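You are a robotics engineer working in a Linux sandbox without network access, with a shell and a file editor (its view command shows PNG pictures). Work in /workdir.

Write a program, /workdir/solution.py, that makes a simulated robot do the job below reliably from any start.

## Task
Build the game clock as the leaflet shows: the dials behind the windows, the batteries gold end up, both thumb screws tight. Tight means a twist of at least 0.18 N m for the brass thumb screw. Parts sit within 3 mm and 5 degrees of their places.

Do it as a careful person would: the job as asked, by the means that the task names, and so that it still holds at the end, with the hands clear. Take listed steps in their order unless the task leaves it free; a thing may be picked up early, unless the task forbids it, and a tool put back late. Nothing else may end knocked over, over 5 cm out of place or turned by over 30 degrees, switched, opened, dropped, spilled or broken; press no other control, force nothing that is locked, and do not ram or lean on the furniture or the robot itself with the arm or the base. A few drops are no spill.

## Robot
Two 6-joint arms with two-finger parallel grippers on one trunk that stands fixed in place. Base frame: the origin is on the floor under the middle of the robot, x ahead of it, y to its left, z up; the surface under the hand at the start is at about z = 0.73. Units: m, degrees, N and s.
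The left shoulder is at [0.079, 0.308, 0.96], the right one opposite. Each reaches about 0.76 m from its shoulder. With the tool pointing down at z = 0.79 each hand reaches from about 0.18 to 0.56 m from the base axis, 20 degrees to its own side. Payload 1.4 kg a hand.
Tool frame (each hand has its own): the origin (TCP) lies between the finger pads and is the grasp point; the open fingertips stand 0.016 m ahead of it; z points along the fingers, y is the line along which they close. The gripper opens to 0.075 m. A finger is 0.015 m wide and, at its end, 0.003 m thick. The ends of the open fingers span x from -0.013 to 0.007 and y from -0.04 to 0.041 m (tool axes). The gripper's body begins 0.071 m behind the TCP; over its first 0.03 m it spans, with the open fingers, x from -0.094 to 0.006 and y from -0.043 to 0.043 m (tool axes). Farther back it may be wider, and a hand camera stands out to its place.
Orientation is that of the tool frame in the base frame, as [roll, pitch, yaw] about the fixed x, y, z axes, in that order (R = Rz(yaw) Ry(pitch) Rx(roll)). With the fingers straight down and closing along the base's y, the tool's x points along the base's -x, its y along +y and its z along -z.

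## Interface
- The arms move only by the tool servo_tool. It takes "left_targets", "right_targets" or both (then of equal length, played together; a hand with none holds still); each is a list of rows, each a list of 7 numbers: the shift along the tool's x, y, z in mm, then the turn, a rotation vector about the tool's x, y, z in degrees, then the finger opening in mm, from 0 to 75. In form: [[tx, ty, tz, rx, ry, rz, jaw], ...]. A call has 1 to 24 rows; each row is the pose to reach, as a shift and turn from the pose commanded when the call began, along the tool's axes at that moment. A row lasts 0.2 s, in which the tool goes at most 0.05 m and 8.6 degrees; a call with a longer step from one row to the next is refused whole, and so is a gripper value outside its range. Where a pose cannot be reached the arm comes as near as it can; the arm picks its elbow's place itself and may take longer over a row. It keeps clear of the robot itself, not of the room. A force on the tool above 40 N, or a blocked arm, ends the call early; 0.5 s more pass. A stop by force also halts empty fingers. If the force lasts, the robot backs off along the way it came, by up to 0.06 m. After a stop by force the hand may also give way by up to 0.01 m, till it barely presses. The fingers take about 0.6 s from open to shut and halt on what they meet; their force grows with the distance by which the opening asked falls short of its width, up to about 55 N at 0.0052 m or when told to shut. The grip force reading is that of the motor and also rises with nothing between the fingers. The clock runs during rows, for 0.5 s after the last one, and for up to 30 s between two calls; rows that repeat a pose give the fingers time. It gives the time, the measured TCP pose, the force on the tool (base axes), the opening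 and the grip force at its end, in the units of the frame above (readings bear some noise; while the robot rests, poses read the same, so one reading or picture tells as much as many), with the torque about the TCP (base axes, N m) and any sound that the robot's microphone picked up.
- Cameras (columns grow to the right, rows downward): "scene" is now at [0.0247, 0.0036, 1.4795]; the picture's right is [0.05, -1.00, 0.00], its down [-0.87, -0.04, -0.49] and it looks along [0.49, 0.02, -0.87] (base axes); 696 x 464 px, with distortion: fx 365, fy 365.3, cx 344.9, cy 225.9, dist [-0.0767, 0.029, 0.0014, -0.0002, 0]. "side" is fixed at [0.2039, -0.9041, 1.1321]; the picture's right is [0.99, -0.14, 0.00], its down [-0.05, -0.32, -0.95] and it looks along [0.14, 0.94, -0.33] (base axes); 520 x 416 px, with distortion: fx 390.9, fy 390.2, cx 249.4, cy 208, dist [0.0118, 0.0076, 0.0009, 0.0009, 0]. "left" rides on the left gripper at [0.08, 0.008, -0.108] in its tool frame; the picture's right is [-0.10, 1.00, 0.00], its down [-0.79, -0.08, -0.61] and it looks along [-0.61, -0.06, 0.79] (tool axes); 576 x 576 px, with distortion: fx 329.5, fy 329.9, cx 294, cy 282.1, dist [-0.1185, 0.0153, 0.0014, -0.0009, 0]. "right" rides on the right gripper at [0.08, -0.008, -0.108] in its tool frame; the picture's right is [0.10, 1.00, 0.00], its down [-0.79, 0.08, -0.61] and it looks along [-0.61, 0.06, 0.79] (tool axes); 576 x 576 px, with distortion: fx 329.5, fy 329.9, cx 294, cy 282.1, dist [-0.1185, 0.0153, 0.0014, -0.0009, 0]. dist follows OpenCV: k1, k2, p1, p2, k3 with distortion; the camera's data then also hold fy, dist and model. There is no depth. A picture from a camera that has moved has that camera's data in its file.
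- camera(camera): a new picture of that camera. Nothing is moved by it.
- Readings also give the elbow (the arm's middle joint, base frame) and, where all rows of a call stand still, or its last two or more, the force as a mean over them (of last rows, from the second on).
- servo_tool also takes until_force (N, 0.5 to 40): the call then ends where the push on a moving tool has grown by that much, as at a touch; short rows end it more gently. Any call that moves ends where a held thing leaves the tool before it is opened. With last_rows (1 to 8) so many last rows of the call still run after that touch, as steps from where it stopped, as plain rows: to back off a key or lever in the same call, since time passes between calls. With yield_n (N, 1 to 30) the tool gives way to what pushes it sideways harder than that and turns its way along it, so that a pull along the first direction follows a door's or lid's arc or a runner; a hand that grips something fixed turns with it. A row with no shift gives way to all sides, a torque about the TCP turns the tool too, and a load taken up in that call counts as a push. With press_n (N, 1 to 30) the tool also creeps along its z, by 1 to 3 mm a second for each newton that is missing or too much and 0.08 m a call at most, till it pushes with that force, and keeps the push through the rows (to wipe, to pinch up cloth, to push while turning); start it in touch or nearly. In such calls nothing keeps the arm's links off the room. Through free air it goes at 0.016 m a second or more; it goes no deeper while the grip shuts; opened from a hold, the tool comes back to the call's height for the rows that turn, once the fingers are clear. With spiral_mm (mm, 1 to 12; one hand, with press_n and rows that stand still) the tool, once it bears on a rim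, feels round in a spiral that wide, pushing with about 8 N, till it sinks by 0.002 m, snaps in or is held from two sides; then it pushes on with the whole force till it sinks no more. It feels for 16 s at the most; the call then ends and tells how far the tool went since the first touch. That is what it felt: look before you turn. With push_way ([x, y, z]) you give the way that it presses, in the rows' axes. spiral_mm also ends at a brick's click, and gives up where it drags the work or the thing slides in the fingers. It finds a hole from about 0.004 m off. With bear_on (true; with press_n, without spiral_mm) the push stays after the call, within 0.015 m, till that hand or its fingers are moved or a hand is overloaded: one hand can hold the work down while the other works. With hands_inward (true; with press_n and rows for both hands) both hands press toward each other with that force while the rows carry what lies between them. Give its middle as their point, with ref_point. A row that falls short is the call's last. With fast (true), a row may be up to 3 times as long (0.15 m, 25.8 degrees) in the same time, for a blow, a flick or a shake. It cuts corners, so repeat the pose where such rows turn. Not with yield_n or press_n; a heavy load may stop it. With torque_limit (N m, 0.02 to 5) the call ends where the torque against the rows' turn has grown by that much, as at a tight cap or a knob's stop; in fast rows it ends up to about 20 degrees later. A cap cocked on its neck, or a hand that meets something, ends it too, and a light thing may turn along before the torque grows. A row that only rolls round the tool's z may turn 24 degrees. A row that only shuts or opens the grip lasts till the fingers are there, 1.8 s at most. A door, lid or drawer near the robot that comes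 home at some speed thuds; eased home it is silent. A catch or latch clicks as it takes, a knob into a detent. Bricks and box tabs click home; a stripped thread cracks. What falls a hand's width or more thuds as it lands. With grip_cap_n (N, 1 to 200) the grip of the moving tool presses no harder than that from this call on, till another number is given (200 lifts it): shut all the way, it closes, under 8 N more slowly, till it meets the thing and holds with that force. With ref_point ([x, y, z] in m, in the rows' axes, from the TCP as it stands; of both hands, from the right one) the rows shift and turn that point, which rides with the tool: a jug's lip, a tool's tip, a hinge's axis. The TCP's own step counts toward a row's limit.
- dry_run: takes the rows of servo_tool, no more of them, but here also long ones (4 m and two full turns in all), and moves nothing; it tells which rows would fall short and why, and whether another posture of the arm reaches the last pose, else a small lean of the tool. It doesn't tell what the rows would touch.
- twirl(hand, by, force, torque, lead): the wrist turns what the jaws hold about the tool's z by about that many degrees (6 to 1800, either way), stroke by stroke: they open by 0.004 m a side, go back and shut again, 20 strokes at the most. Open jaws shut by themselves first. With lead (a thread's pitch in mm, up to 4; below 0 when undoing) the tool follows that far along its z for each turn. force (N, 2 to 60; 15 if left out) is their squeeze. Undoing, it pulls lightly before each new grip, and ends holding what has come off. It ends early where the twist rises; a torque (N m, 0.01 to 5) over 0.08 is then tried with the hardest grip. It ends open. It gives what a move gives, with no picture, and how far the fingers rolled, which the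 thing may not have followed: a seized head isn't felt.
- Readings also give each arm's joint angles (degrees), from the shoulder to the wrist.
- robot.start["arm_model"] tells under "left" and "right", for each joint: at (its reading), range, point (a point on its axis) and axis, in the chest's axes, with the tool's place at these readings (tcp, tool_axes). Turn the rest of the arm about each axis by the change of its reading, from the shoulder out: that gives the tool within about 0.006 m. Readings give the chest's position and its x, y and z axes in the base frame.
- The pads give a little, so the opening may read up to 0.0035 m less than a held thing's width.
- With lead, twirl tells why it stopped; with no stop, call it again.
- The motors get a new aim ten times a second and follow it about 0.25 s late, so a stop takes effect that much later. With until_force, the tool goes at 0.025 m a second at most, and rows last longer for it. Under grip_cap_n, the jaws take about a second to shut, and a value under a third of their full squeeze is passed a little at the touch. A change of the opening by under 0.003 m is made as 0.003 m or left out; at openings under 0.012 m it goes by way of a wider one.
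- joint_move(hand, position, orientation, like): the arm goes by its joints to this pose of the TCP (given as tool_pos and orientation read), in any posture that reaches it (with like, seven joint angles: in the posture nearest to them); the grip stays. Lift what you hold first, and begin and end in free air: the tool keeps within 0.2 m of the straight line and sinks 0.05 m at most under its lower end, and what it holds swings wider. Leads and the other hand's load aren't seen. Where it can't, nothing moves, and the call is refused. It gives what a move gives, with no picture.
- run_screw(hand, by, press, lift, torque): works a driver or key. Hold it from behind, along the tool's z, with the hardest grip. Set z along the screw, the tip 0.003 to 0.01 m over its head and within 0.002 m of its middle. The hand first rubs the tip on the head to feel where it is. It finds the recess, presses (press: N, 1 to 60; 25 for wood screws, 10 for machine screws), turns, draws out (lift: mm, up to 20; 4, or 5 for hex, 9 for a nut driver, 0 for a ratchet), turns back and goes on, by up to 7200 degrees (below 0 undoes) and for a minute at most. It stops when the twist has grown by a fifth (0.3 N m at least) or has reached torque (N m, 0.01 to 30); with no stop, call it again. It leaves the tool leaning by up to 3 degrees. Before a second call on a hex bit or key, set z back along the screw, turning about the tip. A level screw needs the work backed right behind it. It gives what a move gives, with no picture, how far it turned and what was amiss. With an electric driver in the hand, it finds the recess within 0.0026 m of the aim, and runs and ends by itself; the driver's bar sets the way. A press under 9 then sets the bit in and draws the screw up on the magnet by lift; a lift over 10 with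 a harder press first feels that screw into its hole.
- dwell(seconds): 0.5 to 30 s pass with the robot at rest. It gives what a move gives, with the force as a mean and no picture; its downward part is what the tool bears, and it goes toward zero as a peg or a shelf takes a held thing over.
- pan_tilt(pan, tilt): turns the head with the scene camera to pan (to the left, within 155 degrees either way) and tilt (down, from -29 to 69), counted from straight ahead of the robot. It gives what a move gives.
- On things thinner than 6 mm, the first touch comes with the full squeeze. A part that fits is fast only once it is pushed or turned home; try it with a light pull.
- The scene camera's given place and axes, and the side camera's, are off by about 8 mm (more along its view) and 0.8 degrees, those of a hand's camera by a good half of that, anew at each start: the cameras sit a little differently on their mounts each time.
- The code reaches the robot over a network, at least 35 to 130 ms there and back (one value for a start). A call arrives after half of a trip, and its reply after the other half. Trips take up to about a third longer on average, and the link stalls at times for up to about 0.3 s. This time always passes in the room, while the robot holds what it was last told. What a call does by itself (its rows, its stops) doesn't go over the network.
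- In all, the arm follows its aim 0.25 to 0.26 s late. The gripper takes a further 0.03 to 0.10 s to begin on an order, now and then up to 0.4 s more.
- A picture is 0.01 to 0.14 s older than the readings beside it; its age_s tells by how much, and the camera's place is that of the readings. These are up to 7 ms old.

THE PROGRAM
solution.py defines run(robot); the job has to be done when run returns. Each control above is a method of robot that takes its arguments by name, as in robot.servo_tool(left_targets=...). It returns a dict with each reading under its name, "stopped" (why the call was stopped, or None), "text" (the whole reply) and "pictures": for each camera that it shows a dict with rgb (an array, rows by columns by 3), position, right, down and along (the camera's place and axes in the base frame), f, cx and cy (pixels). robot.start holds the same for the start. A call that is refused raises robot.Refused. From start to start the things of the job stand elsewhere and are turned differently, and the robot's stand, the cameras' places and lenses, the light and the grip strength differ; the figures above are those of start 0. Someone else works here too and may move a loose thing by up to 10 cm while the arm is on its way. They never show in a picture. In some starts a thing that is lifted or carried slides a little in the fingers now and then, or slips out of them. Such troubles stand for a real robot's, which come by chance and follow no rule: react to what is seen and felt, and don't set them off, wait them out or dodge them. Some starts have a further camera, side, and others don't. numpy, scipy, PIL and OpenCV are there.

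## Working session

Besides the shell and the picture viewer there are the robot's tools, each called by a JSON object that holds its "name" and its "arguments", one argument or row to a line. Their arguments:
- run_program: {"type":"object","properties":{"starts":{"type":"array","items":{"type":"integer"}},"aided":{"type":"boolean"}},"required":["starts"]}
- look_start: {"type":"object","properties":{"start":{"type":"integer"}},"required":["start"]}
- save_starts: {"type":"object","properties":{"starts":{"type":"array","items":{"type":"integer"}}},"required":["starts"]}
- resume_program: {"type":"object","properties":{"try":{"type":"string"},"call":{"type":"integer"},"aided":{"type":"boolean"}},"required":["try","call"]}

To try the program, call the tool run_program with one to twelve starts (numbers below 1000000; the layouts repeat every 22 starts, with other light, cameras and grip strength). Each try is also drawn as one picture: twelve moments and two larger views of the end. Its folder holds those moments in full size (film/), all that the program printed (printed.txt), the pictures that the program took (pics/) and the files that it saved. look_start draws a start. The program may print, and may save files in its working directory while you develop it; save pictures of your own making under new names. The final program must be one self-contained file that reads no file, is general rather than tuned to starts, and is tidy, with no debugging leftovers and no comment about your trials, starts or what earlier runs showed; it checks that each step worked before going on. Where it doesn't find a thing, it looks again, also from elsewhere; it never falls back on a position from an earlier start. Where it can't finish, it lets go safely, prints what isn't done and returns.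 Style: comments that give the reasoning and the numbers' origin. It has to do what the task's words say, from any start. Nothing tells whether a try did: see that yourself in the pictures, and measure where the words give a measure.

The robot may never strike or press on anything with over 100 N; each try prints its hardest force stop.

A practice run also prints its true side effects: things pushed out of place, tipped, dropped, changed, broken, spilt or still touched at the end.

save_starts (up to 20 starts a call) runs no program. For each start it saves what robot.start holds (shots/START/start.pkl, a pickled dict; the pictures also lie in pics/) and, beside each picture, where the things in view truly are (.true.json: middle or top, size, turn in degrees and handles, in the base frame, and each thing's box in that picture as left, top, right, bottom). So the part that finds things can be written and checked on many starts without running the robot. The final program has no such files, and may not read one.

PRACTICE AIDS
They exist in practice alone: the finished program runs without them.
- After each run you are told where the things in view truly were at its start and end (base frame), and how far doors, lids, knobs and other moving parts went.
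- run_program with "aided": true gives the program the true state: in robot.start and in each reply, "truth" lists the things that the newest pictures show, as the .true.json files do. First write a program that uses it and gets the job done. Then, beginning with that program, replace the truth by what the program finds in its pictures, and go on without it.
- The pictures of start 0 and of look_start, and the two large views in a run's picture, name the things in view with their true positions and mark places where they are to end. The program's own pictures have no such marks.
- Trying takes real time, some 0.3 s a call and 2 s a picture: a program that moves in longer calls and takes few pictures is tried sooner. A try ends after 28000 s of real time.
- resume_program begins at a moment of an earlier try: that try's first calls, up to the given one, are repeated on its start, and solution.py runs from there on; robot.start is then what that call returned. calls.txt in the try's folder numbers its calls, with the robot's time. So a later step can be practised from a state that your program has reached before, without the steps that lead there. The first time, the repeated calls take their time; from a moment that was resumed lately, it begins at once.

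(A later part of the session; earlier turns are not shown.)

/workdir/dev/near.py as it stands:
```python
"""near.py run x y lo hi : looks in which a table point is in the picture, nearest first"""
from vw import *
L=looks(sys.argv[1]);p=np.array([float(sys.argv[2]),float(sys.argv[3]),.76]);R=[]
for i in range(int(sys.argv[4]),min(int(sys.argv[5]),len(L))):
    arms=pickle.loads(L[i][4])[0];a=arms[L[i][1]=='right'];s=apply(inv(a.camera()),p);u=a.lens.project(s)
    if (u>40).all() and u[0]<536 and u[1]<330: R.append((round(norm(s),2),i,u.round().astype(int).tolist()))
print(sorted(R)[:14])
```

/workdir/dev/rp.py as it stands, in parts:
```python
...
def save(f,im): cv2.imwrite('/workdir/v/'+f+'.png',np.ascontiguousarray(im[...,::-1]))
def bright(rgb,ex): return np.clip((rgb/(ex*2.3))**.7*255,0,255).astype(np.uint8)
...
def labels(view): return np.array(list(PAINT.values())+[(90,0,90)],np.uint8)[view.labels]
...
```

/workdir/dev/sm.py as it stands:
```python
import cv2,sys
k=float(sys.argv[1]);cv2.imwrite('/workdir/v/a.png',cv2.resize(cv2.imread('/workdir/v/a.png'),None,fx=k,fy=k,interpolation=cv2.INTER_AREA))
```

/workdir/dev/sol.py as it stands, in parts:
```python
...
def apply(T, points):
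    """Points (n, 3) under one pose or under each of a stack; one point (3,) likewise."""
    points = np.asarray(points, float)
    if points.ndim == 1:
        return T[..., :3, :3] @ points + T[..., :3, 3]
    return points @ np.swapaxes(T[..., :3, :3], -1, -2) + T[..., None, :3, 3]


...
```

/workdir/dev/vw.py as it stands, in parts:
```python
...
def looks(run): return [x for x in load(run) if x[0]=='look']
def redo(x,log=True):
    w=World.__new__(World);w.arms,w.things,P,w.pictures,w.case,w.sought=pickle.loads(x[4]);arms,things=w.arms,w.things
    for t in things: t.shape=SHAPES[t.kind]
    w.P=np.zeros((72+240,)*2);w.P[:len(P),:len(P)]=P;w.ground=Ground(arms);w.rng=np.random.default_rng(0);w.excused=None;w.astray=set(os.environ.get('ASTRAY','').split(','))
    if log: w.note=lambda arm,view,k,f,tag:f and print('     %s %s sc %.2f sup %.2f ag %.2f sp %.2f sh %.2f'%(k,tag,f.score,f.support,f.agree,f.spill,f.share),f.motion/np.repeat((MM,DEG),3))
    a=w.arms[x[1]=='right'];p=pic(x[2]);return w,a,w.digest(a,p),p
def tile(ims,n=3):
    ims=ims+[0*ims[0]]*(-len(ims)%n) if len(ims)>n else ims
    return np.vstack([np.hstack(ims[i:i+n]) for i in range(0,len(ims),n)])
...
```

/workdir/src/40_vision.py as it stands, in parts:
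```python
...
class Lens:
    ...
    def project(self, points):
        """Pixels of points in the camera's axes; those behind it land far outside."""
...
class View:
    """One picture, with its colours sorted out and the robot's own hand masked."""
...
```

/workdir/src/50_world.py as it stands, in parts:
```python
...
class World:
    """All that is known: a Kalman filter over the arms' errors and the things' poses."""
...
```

```bash
cd /workdir/dev; python near.py 033_start12 .409 .028 214 260;  cat > dbg.py <<'E'
from vw import *
ims=[]
for spec in sys.argv[1:]:
    run,i,kind=spec.split(':');L=looks(run);os.environ['ASTRAY']=kind;keep={}
    b0=World.blobs
    def blobs(s,arm,labels,colour,height=.03):
        if height>.05: keep['l']=labels.copy()
        return b0(s,arm,labels,colour,height)
    World.blobs=blobs;t0=View.tumble
    def tum(s,*a):
        r=t0(s,*a);keep.setdefault('p',[]).extend(r);return r
    View.tumble=tum
    w,a,v,p=redo(L[int(i)],False);World.blobs=b0;View.tumble=t0
    pal=np.array([c[::-1] for c in PAINT.values()]+[(255,0,255)],np.uint8);im=pal[keep['l']]
    for T in keep.get('p',[]):
        for u in a.lens.project(apply(T,SHAPES[kind].body[::4])).astype(int): cv2.circle(im,u.tolist(),0,(0,255,0))
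    ims+=[bright(p['rgb'],v.exposure)[:400],im[:400]]
save('a',tile(ims,4));
E
python dbg.py 033_start12:214:screw 033_start17:72:movement; python sm.py .75
```

```text
[(np.float64(0.27), 214, [292, 270]), (np.float64(0.27), 215, [518, 188]), (np.float64(0.3), 216, [201, 232]), (np.float64(0.3), 219, [79, 287]), (np.float64(0.3), 225, [137, 274]), (np.float64(0.32), 249, [231, 226]), (np.float64(0.33), 217, [284, 123]), (np.float64(0.34), 218, [286, 141]), (np.float64(0.34), 245, [454, 312]), (np.float64(0.35), 223, [320, 288]), (np.float64(0.35), 243, [291, 161]), (np.float64(0.35), 246, [321, 287]), (np.float64(0.35), 259, [327, 308]), (np.float64(0.39), 237, [484, 329])]
```

View /workdir/v/a.png

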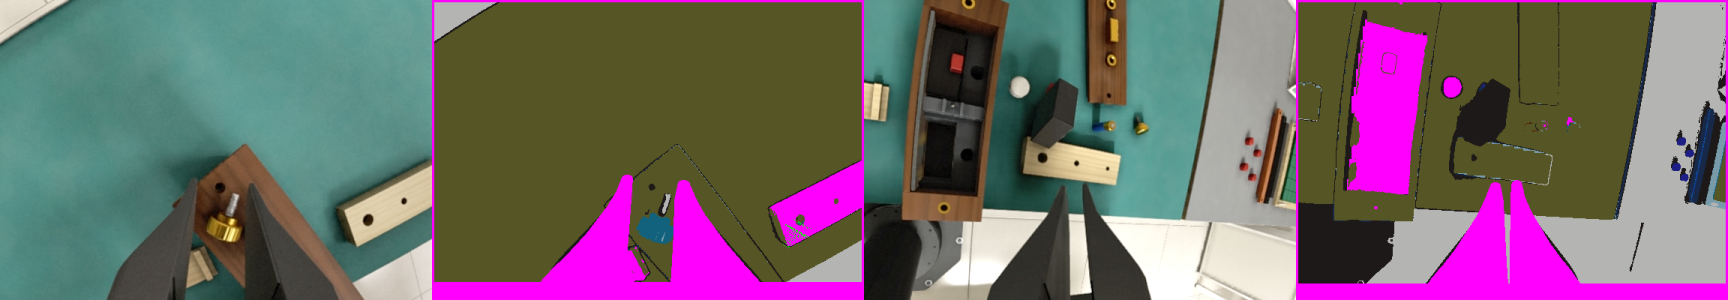

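```bash
cd /workdir; ls; wc -l src/*.py
```

```text
build.py
dev
pics
runs
shots
solution.py
src
start0
v
    35 src/00_head.py
    75 src/10_geometry.py
    56 src/20_kinematics.py
   138 src/30_shapes.py
   104 src/35_parts.py
   328 src/40_vision.py
   115 src/45_arm.py
   437 src/50_world.py
    52 src/55_ground.py
   303 src/60_motion.py
   101 src/65_looking.py
   110 src/70_grips.py
   283 src/75_planning.py
   321 src/80_handling.py
   307 src/85_job.py
  2765 total
```

```bash
cd /workdir; cat src/50_world.py
```

```text
# ---------------------------------------------------------------------------------- world

class Thing:
    """A part or a holder. Its pose counts from its parent: the base, an arm's tool or a thing."""

    def __init__(self, kind, slot, local):
        self.kind, self.shape, self.slots = kind, SHAPES[kind], slice(slot, slot + 6)
        self.local, self.parent = local, None
        self.belief = 0  # grows with each sighting, falls when it is missed in plain view
        self.facing = 0  # evidence that it is not turned end for end
        self.seen = -1  # the number of the last picture that showed it
        self.hidden = False  # the last picture could not tell
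        self.play = None  # how it may have slid in the fingers or stuck above its seat (covariance)
        self.failures = []  # poses of the tool in which it could not be gripped

    def pose(self):
        if self.parent is None:
            return self.local
        return (self.parent.tool() if isinstance(self.parent, Arm) else self.parent.pose()) @ self.local

    def place(self, parent, T):
        self.parent, self.local, self.play = parent, np.eye(4), None
        self.local = inv(self.pose()) @ T

    def root(self):
        """The arm that carries it, by itself or on something else; None if it stands."""
        return self.parent.root() if isinstance(self.parent, Thing) else self.parent

    def middle(self):
        return apply(self.pose(), self.shape.middle)


class Fit:
    """A shape fitted to a picture, with its pose in the camera; see View.align and View.check."""

    def __init__(self, *results):
        self.motion, self.matrix, self.vector, self.support, self.marks = results[:5]
        self.agree, self.spill, self.share = results[5:]
        self.pose, self.score, self.end_on = None, None, False


# Scores of fits run up to 1: one that needs no second thought, one that will do for a new
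# thing, and one that will do for a thing where it was expected.
SURE, FRESH, GOOD = 0.8, 0.72, 0.62
UNIQUE = ("case", "closed case", "top", "pane holder")


class World:
    """All that is known: a Kalman filter over the arms' errors and the things' poses."""
    ROOM = 40  # things, with some to spare for false ones

    def __init__(self, start):
        self.arms = [Arm("left", 0, start), Arm("right", 36, start)]
        self.things, self.pictures = [], 0
        self.case = None  # the one that is built on, once that is settled
        self.sought = set(SHAPES) - {"closed case"}  # the kinds that may lie on the table
        self.astray = set()  # the kinds that are missed, and may have fallen anywhere
        self.excused = None  # a thing that was just missed in a picture, but found in its place
        self.P = np.diag(np.r_[Arm.DOUBT, Arm.DOUBT, np.zeros(6 * self.ROOM)] ** 2)
        self.ground, self.rng = Ground(self.arms), np.random.default_rng(0)

    # -- the filter

    def sway(self, owner, camera=False):
        """The motion of a tool, a camera or a thing, in base axes, for each error."""
        M = np.zeros((6, len(self.P)))
        if isinstance(owner, Arm):
            M[:, owner.slots] = owner.sway(camera)
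        elif owner is not None:
            M = self.sway(owner.parent)
            M[:, owner.slots] += adjoint(owner.pose())
        return M

    def update(self, H, matrix, vector):
        """Takes in information (matrix, vector) on the motion H @ errors."""
        PH = self.P @ H.T
        gain = PH @ np.linalg.inv(np.eye(len(H)) + matrix @ H @ PH)
        change = gain @ vector
        self.P -= gain @ matrix @ PH.T
        self.P = (self.P + self.P.T) / 2
        for arm in self.arms:
            arm.errors += change[arm.slots].reshape(6, 6)
        for thing in self.things:
            thing.local = thing.local @ nudge(change[thing.slots])

    def moved(self, arm, travel):
        """Forgets an arm's drift after so much joint travel; it holds for about 30 degrees."""
        keep = np.exp(-travel / (30 * DEG))
        drift = np.arange(18, 24) + arm.slots.start
        arm.errors[3] *= keep
        self.P[drift] *= keep
        self.P[:, drift] *= keep
        self.P[drift, drift] += (1 - keep ** 2) * Arm.DOUBT[18:24] ** 2

    def doubt(self, thing, covariance, frame=None):
        """A covariance of motions in this frame, or about a thing's middle, in the thing's axes."""
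        A = adjoint(inv(thing.pose()) @ (pose(p=thing.middle()) if frame is None else frame))
        return A @ covariance @ A.T

    def unsettle(self, thing, covariance, frame=None):
        self.P[thing.slots, thing.slots] += self.doubt(thing, covariance, frame)

    def attach(self, thing, parent):
        """Gives a thing a new parent where it is, and carries the errors over."""
        T = thing.pose()
        H = adjoint(inv(T)) @ (self.sway(thing) - self.sway(parent))
        self.P[thing.slots] = H @ self.P
        self.P[:, thing.slots] = self.P @ H.T
        thing.place(parent, T)

    def reset(self, thing, T, covariance, parent=None, frame=None):
        """Starts a thing's estimate anew at pose T."""
        thing.place(parent, T)
        self.P[thing.slots] = self.P[:, thing.slots] = 0
        self.unsettle(thing, covariance, frame)

    def add(self, kind, T, covariance, parent=None):
        used = {thing.slots.start for thing in self.things}
        thing = Thing(kind, min(set(range(72, len(self.P), 6)) - used), T)
        self.things.append(thing)
        self.reset(thing, T, covariance, parent)
        return thing

    def forget(self, thing):
        for child in self.children(thing):
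            self.forget(child)
        self.things.remove(thing)

    def children(self, parent):
        return [thing for thing in self.things if thing.parent is parent]

    def named(self, *kinds):
        return sorted((t for t in self.things if t.kind in kinds), key=lambda t: -t.belief)

    def obstacles(self, *without):
        """(shape, pose) of everything that is not in a hand."""
        return [(t.shape, t.pose()) for t in self.things if t.root() not in without + tuple(self.arms)
                and t not in without and t.parent not in without]

    # -- pictures

    def scene(self, arm, without=None):
        """What can hide something from an arm's camera, in that camera's axes."""
        back = inv(arm.camera())
        return [(t.shape, back @ t.pose()) for t in self.things if t is not without and t.kind != "pane"]

    def other_arm(self, arm):
        """The pixels that the other arm covers in this arm's picture."""
        other = next(a for a in self.arms if a is not arm)
        frames = other.frames()
        centres, radii = arm_spheres(frames)
        seen = apply(inv(arm.camera()), np.vstack([apply(frames[-1], hand_points(other.width)), centres]))
        mask, pixels = np.zeros(arm.lens.size[::-1], np.uint8), arm.lens.project(seen)
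        sizes = (np.r_[HAND_RADII, radii] + 3 * MM) * arm.lens.f[0] / np.maximum(seen[:, 2], 0.02)
        for pixel, size in zip(pixels[seen[:, 2] > 0.02], sizes[seen[:, 2] > 0.02]):
            cv2.circle(mask, pixel.round().astype(int).tolist(), int(size) + 1, 1, -1)
        return mask > 0

    def gauge(self, arm, view):
        """Finds the camera's place on its mount from the fingertips, when table is behind them."""
        T = inv(arm.eye())
        if sum(abs(width - arm.width) < 0.02 for width in arm.gauged) >= 2 or self.children(arm):
            return
        pixels = arm.lens.project(apply(T, arm.finger_marks(T)[0]))
        behind = lookup(view.colours, pixels[:, None] + grid((-20, 0, 20), (-25, -10)))
        if np.mean(behind == COLOURS.index("table")) < 0.65 or \
                np.mean(np.isin(behind, (COLOURS.index("table"), COLOURS.index("dark")))) < 0.97:
            return
        H = adjoint(inv(arm.tool())) @ (self.sway(arm) - self.sway(arm, True))
        found = view.align(arm.finger_marks, T, H @ self.P @ H.T + spread(0.05, 0.02), self.rng)
        if found and found[3] > 0.8:
            self.update(H, *found[1:3])
            arm.gauged.append(arm.width)

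    def trial(self, arm, view, shape, T, prior, others, certain=False):
        """Fits a shape near pose T (base frame) to a picture. None if the picture can't tell.

        Unless it is certain what the thing is, more of its colour beside it speaks against it.
        If it is certain, a close view of a corner is as good as a far view of most of it.
        """
        T = inv(arm.camera()) @ T
        found = view.align(lambda at: view.marks(shape, at, others), T, prior, self.rng)
        if found is None:
            return None
        fit = Fit(*found, *view.check(shape, T @ nudge(found[0]), others))
        fit.pose = T @ nudge(fit.motion)
        if (rim := shape.end_rim(inv(fit.pose)[:3, 3])) is not None:
            # A rim by itself tells in which direction it lies (to 0.7 px), and no more.
            way = rim - inv(fit.pose)[:3, 3]
            H = adjoint(inv(pose(swing(Z, way), rim)))[:2] * arm.lens.f[0] / (0.7 * norm(way))
            fit.matrix, fit.vector, fit.end_on = H.T @ H, H.T @ H @ fit.motion, True
        fit.share = max(fit.share, min(fit.marks / 200, 0.7) * (certain and shape.radius > 0.1))
        fit.score = fit.support - 2 * max(fit.spill - 0.02, 0) * (not certain) - max(0.55 - fit.agree, 0)
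        fit.score -= max(fit.motion @ np.linalg.solve(prior, fit.motion) - 20, 0) / 40
        return fit

    def relation(self, arm, thing):
        """The motion of a thing against an arm's camera, in its own axes, for each error."""
        return adjoint(inv(thing.pose())) @ (self.sway(thing) - self.sway(arm, True))

    def sight(self, arm, view, thing, extra=0):
        H = self.relation(arm, thing)
        fit = self.trial(arm, view, thing.shape, thing.pose(), H @ self.P @ H.T + spread(0.05, 0.02) + extra,
                         self.scene(arm, thing), thing.parent is not None or thing is self.case or thing.belief > 2)
        self.note(arm, view, thing.kind, fit, "old")  # DEV
        return fit

    def second_sight(self, arm, view, thing):
        """Seeks a thing that fits badly farther off, as far as its play goes."""
        fit = self.sight(arm, view, thing)
        if fit and fit.score <= SURE and thing.play is not None:
            wider = self.sight(arm, view, thing, thing.play)
            if wider and wider.share > 0.3 and wider.score > max(fit.score + 0.1, GOOD):
                self.P[thing.slots, thing.slots] += thing.play
                return wider
        return fit

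    def accept(self, arm, thing, fit):
        """Takes in a fit's edges, unless they contradict what has been learnt since it began."""
        H, now = self.relation(arm, thing), gap(thing.pose(), arm.camera() @ fit.pose)
        vector = fit.vector + fit.matrix @ (now - fit.motion)
        prior = H @ self.P @ H.T + spread(0.05, 0.02)
        motion = np.linalg.solve(fit.matrix + np.linalg.inv(prior), vector)
        if motion @ np.linalg.solve(prior, motion) + (motion - now) @ fit.matrix @ (motion - now) > 40:
            return False
        self.update(H, fit.matrix, vector)
        thing.seen, thing.belief = self.pictures, min(thing.belief + 1, 4)
        return True

    def turn_over(self, arm, view, case):
        """The case fits its outline either way round; its windows and wells tell which is right."""
        others = self.scene(arm, case)
        for sign, turned in ((1, np.eye(4)), (-1, HALF_TURN)):
            T = inv(arm.camera()) @ case.pose() @ turned
            points, across, step, plain = view.marks(case.shape, T, others)
            x, y, z = points.T / MM
            # The windows' rims, and the wells and the edge of the block that they are in.
            own = (y < -36.5) | (np.abs(z - 74) < 0.5) & (y > 5) & (y < 28) & (np.abs(x) > 12)
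            if own.any():
                pixels, normals, _ = view.slopes(T, points[own], across[own])
                strength = view.crossings(pixels, normals, step[own], plain[own], 1.5)[1].max(1)
                case.facing += sign * np.sum(strength - 0.25) / 20
        if case.facing < 0:
            case.facing *= -1
            self.flip(case)

    def slacks(self, kind, T, view, blob):
        """The doubts about a new thing's pose, each with its handicap. It lies flat on the
        table, or else it leans or stands on another thing that it touches."""
        tilt = 2 if kind == "screw" else 0.3 if kind in ROUND else 0.1
        yield 0, spread((30, 30, 0.15 + tilt / 5), (tilt, tilt, 10))
        points = apply(T, SHAPES[kind].body)
        beside = lookup(view.labels, blob[::len(blob) // 300 + 1, None] + grid((-4, 4), (-4, 4)))
        if kind in PINCHES and kind != "case" and (np.mean(beside == COLOURS.index("pine")) > 0.03 or any(
                t.shape.distance(apply(inv(t.pose()), points)).min() < 3 * MM
                for t in self.children(None) if t.kind != kind and t.shape.radius > 0.04)):
            yield 0.12, spread((30, 30, 6), (12, 12, 10))

    def unexplained(self, arm, view, margin=3):
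        """A picture's labels without the things that are known to be there."""
        labels = view.labels.copy()
        for thing in self.things:
            if thing.kind != "pane" and (thing.seen == self.pictures or thing.root() or thing.hidden):
                labels[view.outline(thing.shape, inv(arm.camera()) @ thing.pose(), margin)] = UNSEEN
        return labels

    def blobs(self, arm, labels, colour, height=0.03):
        """The pixels of each patch of a colour that has a part's size at this height above the table."""
        mask = cv2.morphologyEx((labels == COLOURS.index(colour)).astype(np.uint8), cv2.MORPH_OPEN, np.ones((2, 2)))
        count, blobs, boxes, _ = cv2.connectedComponentsWithStats(mask)
        for i in 1 + np.argsort(-boxes[1:count, 4])[:10]:
            left, top, width, height, area = boxes[i]
            window = np.s_[max(top - 6, 0):top + height + 6, max(left - 6, 0):left + width + 6]
            inside = (blobs[window] == i).astype(np.uint8)
            rim = labels[window][cv2.dilate(inside, np.ones((11, 11))) > cv2.dilate(inside, np.ones((5, 5)))]
            # Pictures of the parts on the leaflet have white all round; a tab has its movement.
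            ground = np.isin(rim, [COLOURS.index(c) for c in ("table", "dark")[:1 + (colour == "red")]])
            blob = np.argwhere(inside)[:, ::-1] + (window[1].start, window[0].start)
            way = arm.camera()[:3, :3] @ arm.lens.rays(blob.mean(0))[0]
            depth = (TABLE + height - arm.camera()[2, 3]) / min(way[2], -1e-3)
            size = area * (depth / arm.lens.f[0] / MM) ** 2
            if area >= 14 and ground.mean() > 0.12 and depth * norm(way) < 0.75 and \
                    SIZES[colour][0] < size < SIZES[colour][1]:
                yield blob

    def discover(self, arm, view, colour, doubtful):
        """Tries the kinds that this colour stands for on each blob that nothing explains.

        doubtful: the fits of known things that were only fair; a new guess has to beat them.
        """
        kinds = [kind for kind in SIGNS[colour] if kind in self.sought]
        labels = self.unexplained(arm, view)
        for blob in self.blobs(arm, labels, colour) if kinds else ():
            if np.mean(lookup(labels, blob) == UNSEEN) > 0.5:
                continue
            # The usual way of lying comes first, unless another fits clearly better.
            guesses = sorted(((score * (0.85 if n else 1), T, kind, n)
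                              for kind in kinds for n, rest in enumerate(RESTING[kind])
                              for score, T in view.guess(kind, rest, colour, blob, labels, arm.camera(), self.rng)),
                             key=lambda guess: -guess[0])
            best = None
            for score, T, kind, lie in guesses[:4]:
                if score < max(0.3 * len(blob), 0.7 * guesses[0][0]):
                    break
                shape = SHAPES[kind]
                rivals = [t for t in self.children(None) if t.seen < self.pictures and t.kind in SIGNS[colour]
                          and norm(t.middle() - apply(T, shape.middle)) < 0.025 + 0.3 * shape.radius
                          and (t is not self.case or t.kind == kind)]
                others = [(t.shape, inv(arm.camera()) @ t.pose()) for t in self.things
                          if t.kind != "pane" and t not in rivals and t.parent not in rivals]
                for handicap, slack in self.slacks(kind, T, view, blob):
                    fit = self.trial(arm, view, shape, T, self.pinned(arm, shape, T, slack), others)
                    self.note(arm, view, kind, fit, f"new{lie} {handicap}")  # DEV
                    if fit and fit.share > (0.75 if colour == "pine" else 0.4) and \
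                            not self.collides(shape, arm.camera() @ fit.pose):
                        fit.score -= handicap + 0.08 * (lie > 0) + 0.3 * max(0.9 - fit.share, 0)
                        fit.score -= 0.2 * (fit.end_on and bool(rivals))
                        if best is None or fit.score > best[0].score:
                            best = fit, kind, T, slack, rivals
            if best and best[0].score > max([FRESH] + [doubtful[t].score + 0.05 for t in best[4] if t in doubtful]):
                thing = self.admit(arm, *best)
                labels[view.outline(thing.shape, inv(arm.camera()) @ thing.pose(), 3)] = UNSEEN

    def discover_stray(self, arm, view, kind):
        """Seeks a fallen part in any pose, on or against anything: wherever its colours show
        in the picture, but not in a drawing of all that is known."""
        shape, scene, camera = SHAPES[kind], self.scene(arm), arm.camera()
        rays = arm.lens.rays(grid(*[np.arange(1, n, 3) for n in arm.lens.size[::-1]])[:, ::-1])
        depth, drawn, _ = cast(scene, rays)
        depth = np.minimum(depth, (camera[2, 3] - TABLE) / np.maximum(-rays @ camera[2, :3], 1e-3))
        depth, drawn = (a.reshape(-1, len(range(1, arm.lens.size[0], 3))).repeat(3, 0).repeat(3, 1) for a in (depth, drawn))
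        own = np.flatnonzero(AGREE[np.unique(shape.tint)].max(0) > 0.5)
        labels = np.where((drawn > 0) & ~np.isin(view.labels, [*own, UNSEEN]), np.uint8(0), view.labels)
        for label in own:
            expected = (AGREE[drawn, label] > 0.5) | ~AGREE.any(1)[drawn]
            labels[(labels == label) & (cv2.dilate(expected.astype(np.uint8), np.ones((9, 9))) > 0)] = UNSEEN
        colour, slack = next(c for c in SIGNS if kind in SIGNS[c]), spread(4, 12)
        for blob in list(self.blobs(arm, labels, colour, 0.07))[:3]:
            fits = []
            for T in camera @ view.tumble(kind, colour, blob, labels, depth, self.rng):
                fit = self.trial(arm, view, shape, T, self.pinned(arm, shape, T, slack), scene)
                self.note(arm, view, kind, fit, "stray")  # DEV
                if fit and fit.share > 0.6 and fit.score > FRESH and not fit.end_on and \
                        not self.collides(shape, camera @ fit.pose):
                    fits.append((fit, kind, T, slack, []))
            if fits:
                self.admit(arm, *max(fits, key=lambda found: found[0].score))
                return

    def pinned(self, arm, shape, T, slack):
        """The doubt about a guess, in its own axes: its blob fixes it across the line of sight."""
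        middle, slots = apply(T, shape.middle), np.s_[arm.slots, arm.slots]
        A, H = adjoint(inv(T) @ pose(p=middle)), adjoint(inv(T)) @ arm.sway(True)
        sideways = adjoint(inv(pose(swing(Z, middle - arm.camera()[:3, 3]), middle)) @ T)[:2]
        sideways /= 2 * MM + 0.04 * shape.radius
        return np.linalg.inv(np.linalg.inv(A @ slack @ A.T + H @ self.P[slots] @ H.T) + sideways.T @ sideways)

    def collides(self, shape, T):
        inner = apply(T, shape.skin - shape.normal * 3 * MM)
        return any(np.mean(t.shape.distance(apply(inv(t.pose()), inner)) < 0) > 0.15
                   for t in self.things if t.seen == self.pictures)

    def admit(self, arm, fit, kind, T, slack, rivals):
        """Takes in a new sighting. If that kind is missed near by, it is the same thing, moved."""
        gone = [t for t in self.children(None) if t.seen < self.pictures and t.kind == kind and
                (kind in UNIQUE or not t.hidden) and norm(t.middle() - apply(T, SHAPES[kind].middle)) < 0.13]
        thing = next((t for t in rivals + gone if t.kind == kind), None)
        if thing is None:
            if len(self.things) > self.ROOM - 3:
                self.forget(min(self.children(None), key=lambda t: t.belief))
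            thing = self.add(kind, T, slack)
            if kind == "pane holder" and "pane" in self.sought:
                # The pane stands 15 mm deep in the slot, which leaves it a little play.
                self.add("pane", shifted(T, 5 * MM * Z), spread((0.6, 0.6, 0.1), (0.8, 0.8, 0.2)), thing)
        else:
            backward = T[:3, 0] @ thing.pose()[:3, 0] < 0
            self.reset(thing, T, slack)
        self.accept(arm, thing, fit)
        if thing in rivals + gone and backward and kind in UNIQUE:
            self.flip(thing)
        for rival in rivals:
            if rival is not thing:
                self.forget(rival)
        return thing

    def flip(self, thing):
        """Turns a thing's estimate end for end."""
        A = adjoint(HALF_TURN)
        thing.local = thing.local @ HALF_TURN
        self.P[thing.slots] = A @ self.P[thing.slots]
        self.P[:, thing.slots] = self.P[:, thing.slots] @ A.T

    def digest(self, arm, picture):
        """Takes in a picture of an arm's camera, made where the arm now stands."""
        self.pictures += 1
        view = View(picture, arm.lens)
        self.gauge(arm, view)
        view.hide(arm.mask(arm.width, 3 if arm.gauged else 18) | self.other_arm(arm))
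        if self.case and not self.case.root():
            # The work on the case pushes it about.
            self.case.play = self.doubt(self.case, spread((6, 6, 0), (0, 0, 3)))
        # What shows whole and plainly fixes the camera first; the rest is then sought closely.
        doubtful = {}
        for first in (True, False):
            for thing in sorted(self.things, key=lambda t: (t.kind == "pane", -t.shape.radius)):
                if thing.seen < self.pictures and (first or thing in doubtful):
                    fit = self.sight(arm, view, thing) if first else self.second_sight(arm, view, thing)
                    thing.hidden = fit is None or fit.share < 0.5
                    if fit:
                        # The case is not left in doubt, as the parts in it are sought from it.
                        plain = fit.share > (0.75 if first else 0.15) and fit.score > SURE
                        plain |= not first and thing is self.case and fit.share > 0.4 and fit.score > GOOD
                        if not (plain and self.accept(arm, thing, fit)):
                            doubtful[thing] = fit
        for colour in SIGNS:
            self.discover(arm, view, colour, doubtful)
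        for kind in sorted(self.astray & self.sought):
            self.discover_stray(arm, view, kind)
        for thing, fit in doubtful.items():
            if thing in self.things and thing.seen < self.pictures:
                if fit.share > 0.4 and fit.score > GOOD:
                    self.accept(arm, thing, fit)
                elif fit.share > 0.6 and fit.agree < 0.2 and fit.support < 0.65 and thing is not self.excused and (
                        not isinstance(thing.parent, Thing) or thing.parent.seen == self.pictures):
                    thing.belief = max(thing.belief - 2, 0)
        for thing in self.named("case"):
            if thing.seen == self.pictures and not self.children(thing):
                self.turn_over(arm, view, thing)
        for thing in self.children(None):
            if thing.belief <= 0 and thing is not self.case:
                self.forget(thing)
        self.ground.record(self.unexplained(arm, view, 5), arm.lens, arm.camera(),
                           [t for t in self.children(None) if t.seen == self.pictures])
        return view

    def note(self, *a):  # DEV
        pass  # DEV
```

```bash
cd /workdir; cat src/85_job.py
```

```text
# ------------------------------------------------------------------------------------ job

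class Builder:
    """Goes through the leaflet, one move at a time, and picks itself up when one goes wrong."""
    PATIENCE = 12  # moves, good or bad, that one step of the leaflet may take

    def __init__(self, robot):
        self.world = World(robot.start)
        self.hands = [Hand(robot, self.world, arm) for arm in self.world.arms]
        self.scout, self.planner = Scout(self.world, self.hands), Planner(self.world, self.hands)
        self.seats = self.planner.seats
        self.active = self.hands[0]  # the hand that moved last
        self.site = None  # where the case is to go, and the parts that are in the way there
        self.placed = False  # the case stands where it can be worked on
        self.closed = 0  # the number of seats that are shut in, the top's included

    def use(self, hand):
        """Gives the table to one hand."""
        self.active = next(other for other in self.hands if other is not hand)
        self.active.park()
        self.active = hand
        return hand

    def todo(self):
        return [seat for seat in self.seats[self.closed:] if seat.thing is None]

    def loose(self):
        seated = [seat.thing for seat in self.seats]
        return [t for t in self.world.things if t.kind in PINCHES and t.kind != "case" and t not in seated]

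    # -- finding things

    def missing(self, seats):
        """The kinds of which fewer have been seen twice than these seats need."""
        kinds = [seat.kind for seat in seats]
        known = [t.kind for t in self.loose() if (t.parent if t.kind == "pane" and not t.root() else t).belief > 1]
        cases = [self.world.case] if self.world.case else self.world.named("case")
        return {kind for kind in kinds if known.count(kind) < kinds.count(kind)} | \
            (set() if any(case.belief > 1 for case in cases) else {"case"})

    def survey(self):
        """Looks over the table with both hands in turn, until all parts are known and a further
        picture would add less than about 250 square cm."""
        for hand in self.hands:
            hand.grip(0)
            hand.look()
        gains = [np.inf]
        for turns in range(10):
            hand = self.use(self.hands[turns % 2])
            gains += [self.scout.sweep(hand) for _ in range(4)]
            if turns and not self.missing(self.seats) and max(gains[-5], gains[-1]) < 45:
                break

    def nearest_hand(self, point):
        return min(self.hands, key=lambda hand: norm(hand.arm.base[:3, 3] - point)
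                   - 0.1 * (hand is self.active) + (hand.held() is not None))

    def inspect(self, thing, **options):
        """Looks at a thing from elsewhere, with the hand that is nearer. Tells if it showed."""
        return self.scout.inspect(self.use(self.nearest_hand(thing.middle())), thing, **options)

    def seek(self, seats):
        """Looks for what these seats lack: first again at what was seen but once, then over the
        table, beginning where it has been forgotten. Tells whether all is found."""
        for thing in list(self.world.children(None)):
            if thing.belief == 1 and thing in self.world.things and thing.kind in self.missing(seats):
                self.inspect(thing)
        for turns in range(6):
            if not self.missing(seats):
                break
            if turns == 2:
                self.scout.covered[:] = 0
            hand = self.use(self.hands[(self.hands.index(self.active) + (turns > 0)) % 2])
            for _ in range(3):
                if self.missing(seats):
                    self.scout.sweep(hand)
        return not self.missing(seats)

    def find(self, seats):
        if not self.seek(seats):
            raise Trouble("not found: " + ", ".join(self.missing(seats)))

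    def choose_case(self):
        """Settles which thing is the case, and makes sure which side its windows are on."""
        self.find([])
        case = self.world.named("case")[0]
        for _ in range(4):
            if case.facing < 3 and case in self.world.things:
                self.inspect(case)
        say("facing %.1f" % case.facing)  # DEV
        if case not in self.world.things or case.facing < 1:
            raise Trouble("the case's windows can't be made out")
        self.world.case = case

    # -- moving things

    def carry(self, thing, plan, seat=None):
        """Makes the next move of a plan (cost, Move). Tells whether that reached the goal."""
        cost, move = plan
        if not np.isfinite(cost):
            raise Trouble(f"there is no way to bring the {thing.kind} to its place", thing)
        say(thing.kind, move.hand.arm.name, "cost %.1f" % cost, move.end, "tilt %.0f/%.0f" % tuple(angle_between(np.array([move.start @ move.tool, move.goal @ move.tool])[:, :3, 2], -Z) / DEG), "skew %.0f" % (norm(gap(move.tool, move.approach)[3:]) / DEG), "t", move.hand.reply["time_s"])  # DEV
        self.use(move.hand)
        carry = Carry(self.world, move, thing)
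        if not thing.root():
            try:
                carry.pick()
            except Trouble:
                thing.failures.append(move.start @ move.approach)
                raise
        if seat and move.end is not None:
            try:
                carry.insert(seat)
            except Trouble:
                seat.failures.append(move)
                move.hand.balks += 1
                raise
        else:
            carry.put()
        return move.end is not None

    def set_down(self, thing):
        """Puts what a hand holds on the table, wherever there is room."""
        anywhere = np.zeros((1, 2, len(self.planner.grips[thing.kind].tool)))
        self.carry(thing, self.planner.plan(thing, thing.pose()[None], anywhere, aside=True))

    def choose_site(self):
        """The case mostly stands too far out for the hands to work in it."""
        self.seek(self.todo())
        self.site = self.planner.site(self.world.case, self.todo(), self.loose())
        self.placed = self.site is None
        say("site", self.site and (np.round(self.site[0][:2, 3], 3), round(np.arctan2(self.site[0][1, 0], self.site[0][0, 0]) / DEG), [t.kind for t in self.site[1]]), np.round(self.planner.dev, 1))  # DEV

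    def move_case(self):
        """Makes one move toward that. After trouble, the site is chosen anew."""
        case, planner, (site, blockers) = self.world.case, self.planner, self.site
        self.site = None
        if blockers:
            thing = blockers[0]
            seat = next(seat for seat in self.seats if seat.kind == thing.kind)
            if thing in self.world.things:
                self.carry(thing, planner.plan(thing, *planner.puts(thing, seat, site), [(case.shape, site)], True))
            self.site = site, blockers[1:]
        else:
            self.placed = self.carry(case, planner.plan(case, *planner.picks(case, site)))
            self.site = None if self.placed else (site, [])

    def install(self, seat):
        """Makes one move toward filling a seat."""
        self.find([seat])
        things = [t for t in self.loose() if t.kind == seat.kind]
        things = [t for t in things if t.root()] or things
        for thing in things:
            if not thing.root() and norm(seat.misfit(self.world.case, thing)[:3]) < 4 * MM:
                seat.thing = thing
                return self.confirm(seat)
        plans = [self.planner.topple(t) if t.kind == "rocker" and abs(t.pose()[2, 2]) < 0.5 else
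                 self.planner.plan(t, *self.planner.puts(t, seat, self.world.case.pose())) for t in things]
        best = np.argmin([plan[0] + 3 * (t.belief < 2) for t, plan in zip(things, plans)])
        if not np.isfinite(plans[best][0]):
            # It may be the case's place that stands in the way.
            self.placed = self.closed > 0
        if self.carry(things[best], plans[best], seat):
            self.confirm(seat)

    def confirm(self, seat):
        """Looks whether a part sits in its seat; if not, it is a loose part again.

        The hand felt it go in, so it takes pictures from two sides to say otherwise.
        """
        world, thing, against = self.world, seat.thing, 0
        for n in range(4):
            seat.fill(world, thing)
            if n:
                self.inspect(thing, distance=0.17)
            else:
                self.active.look()
            say("  seated", thing.seen == world.pictures, thing.hidden, thing.belief, seat.misfit(world.case, thing))  # DEV
            if not seat.holds(world.case, thing):
                against += 1
            elif thing.seen == world.pictures or not against and (n or thing.hidden):
                break
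            if against == 2:
                seat.thing = None
                world.attach(thing, None)
                world.sought.add(seat.kind)
                raise Trouble(f"the {thing.kind} is not in its seat", thing)
        thing.play, thing.belief = None, 4
        if all(other.kind != seat.kind for other in self.todo()):
            world.sought.discard(seat.kind)
            for spare in [t for t in self.loose() if t.kind == seat.kind]:
                world.forget(spare)
        if seat.kind == "top":
            self.close_case(seat)

    def close_case(self, seat):
        """From here on the case and its top are one thing, and nothing inside shows."""
        world, case = self.world, self.world.case
        for thing in world.children(case):
            world.forget(thing)
        case.kind, case.shape = "closed case", SHAPES["closed case"]
        world.sought = world.sought - {"case"} | {"closed case"}
        self.closed = self.seats.index(seat) + 1

    def tighten(self, seat):
        hand, tool, poses = self.planner.stroke(seat.thing)
        say("twirl", hand.arm.name, "tilt %.0f" % (angle_between(tool[:3, 2], -Z) / DEG), "stroke", 15 * len(poses) - 15, "t", hand.reply["time_s"])  # DEV
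        Twirl(self.world, seat, self.use(hand), tool, poses).run()

    # -- when something goes wrong

    def recover(self, trouble):
        """Backs off, and finds out where things are now."""
        world, hand, suspect = self.world, self.active, trouble.thing
        if hand.lost_hold():
            suspect, hand.load = hand.held(), 0
            print(f"The {suspect.kind} was dropped.")
            self.scout.forget(suspect.middle(), 0.25)
            if suspect is world.case:
                world.reset(suspect, pose(suspect.pose()[:3, :3], (*suspect.pose()[:2, 3], TABLE)), spread(10, 3))
                suspect.belief = 1
            else:
                world.forget(suspect)
        if not hand.held() and hand.arm.width > hand.jaw + 2 * MM:
            hand.grip(hand.arm.width + NARROW)
        if hand.arm.tool()[2, 3] < TABLE + 0.2:
            hand.rise(0.07)
        if suspect is not None and not suspect.root():
            self.scout.forget(suspect.middle(), 0.15)
            if suspect.kind == "pane" and suspect in world.things:
                suspect = suspect.parent
            for _ in range(2):
                if suspect not in world.things or self.inspect(suspect):
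                    break
            else:
                suspect.belief = min(suspect.belief, 1) - 1
                if suspect.parent is None and suspect is not world.case:
                    world.forget(suspect)

    # -- the whole job

    def next_step(self):
        """The name of the first step that is still to do, and a function that makes one move of it."""
        world = self.world
        if world.case is None:
            return "finding the case", self.choose_case
        todo, held = self.todo(), self.active.held()
        # A part that will not go in may sit otherwise in the fingers than it seems to.
        if held and (not (self.placed and todo and held.kind == todo[0].kind)
                     or self.active.balks > 1 and held.kind != "pane"):
            return f"putting down the {held.kind}", lambda: self.set_down(held)
        if world.case.belief < 2:
            return "finding the case", lambda: self.find([])
        for seat in self.seats[self.closed:]:
            if seat.thing and seat.thing.belief <= 0 and not held and seat.twist < Twirl.NEEDED:
                return f"checking the {seat.kind}", lambda: self.confirm(seat)
        if not self.placed:
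            return ("moving the case", self.move_case) if self.site else ("choosing its place", self.choose_site)
        if todo:
            return f"the {todo[0].kind} (part {self.seats.index(todo[0]) + 1})", lambda: self.install(todo[0])
        for seat in self.seats[-2:]:
            if seat.twist < Twirl.NEEDED:
                return f"tightening screw {self.seats.index(seat) - 8}", lambda: self.tighten(seat)
        return None, None

    def build(self):
        tries = {}
        while (step := self.next_step())[0]:
            name, move = step
            tries[name] = tries.get(name, 0) + 1
            if tries[name] > self.PATIENCE:
                print(f"Giving up on {name}.")
                return
            self.mark(name)  # DEV
            self.attempt(move)

    def attempt(self, move):
        """Makes a move; after trouble it recovers, and from trouble in that as well."""
        for _ in range(3):
            try:
                return move()
            except Trouble as trouble:
                print(f"Trouble: {trouble}.")
                move = lambda trouble=trouble: self.recover(trouble)

    def finish(self):
        """Puts down what is held, takes the hands clear and says how things stand."""
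        for hand in self.hands:
            if hand.held():
                self.attempt(lambda: self.set_down(hand.held()))
        for hand in sorted(self.hands, key=lambda hand: hand is not self.active):
            self.active = hand
            self.attempt(hand.park)
        undone = [f"the {seat.kind} is not in" for seat in self.todo()]
        undone += ["a screw is not tight" for seat in self.seats[-2:] if seat.thing and seat.twist < Twirl.NEEDED]
        twists = " and ".join(f"{seat.twist:.2f}" for seat in self.seats[-2:])
        print("Not done: " + "; ".join(undone) if undone else f"The clock is built; its screws took {twists} N m.")

    def mark(self, *a):  # DEV
        pass  # DEV


def run(robot):
    builder = Builder(robot)
    builder.attempt(builder.survey)
    builder.build()
    builder.finish()
```

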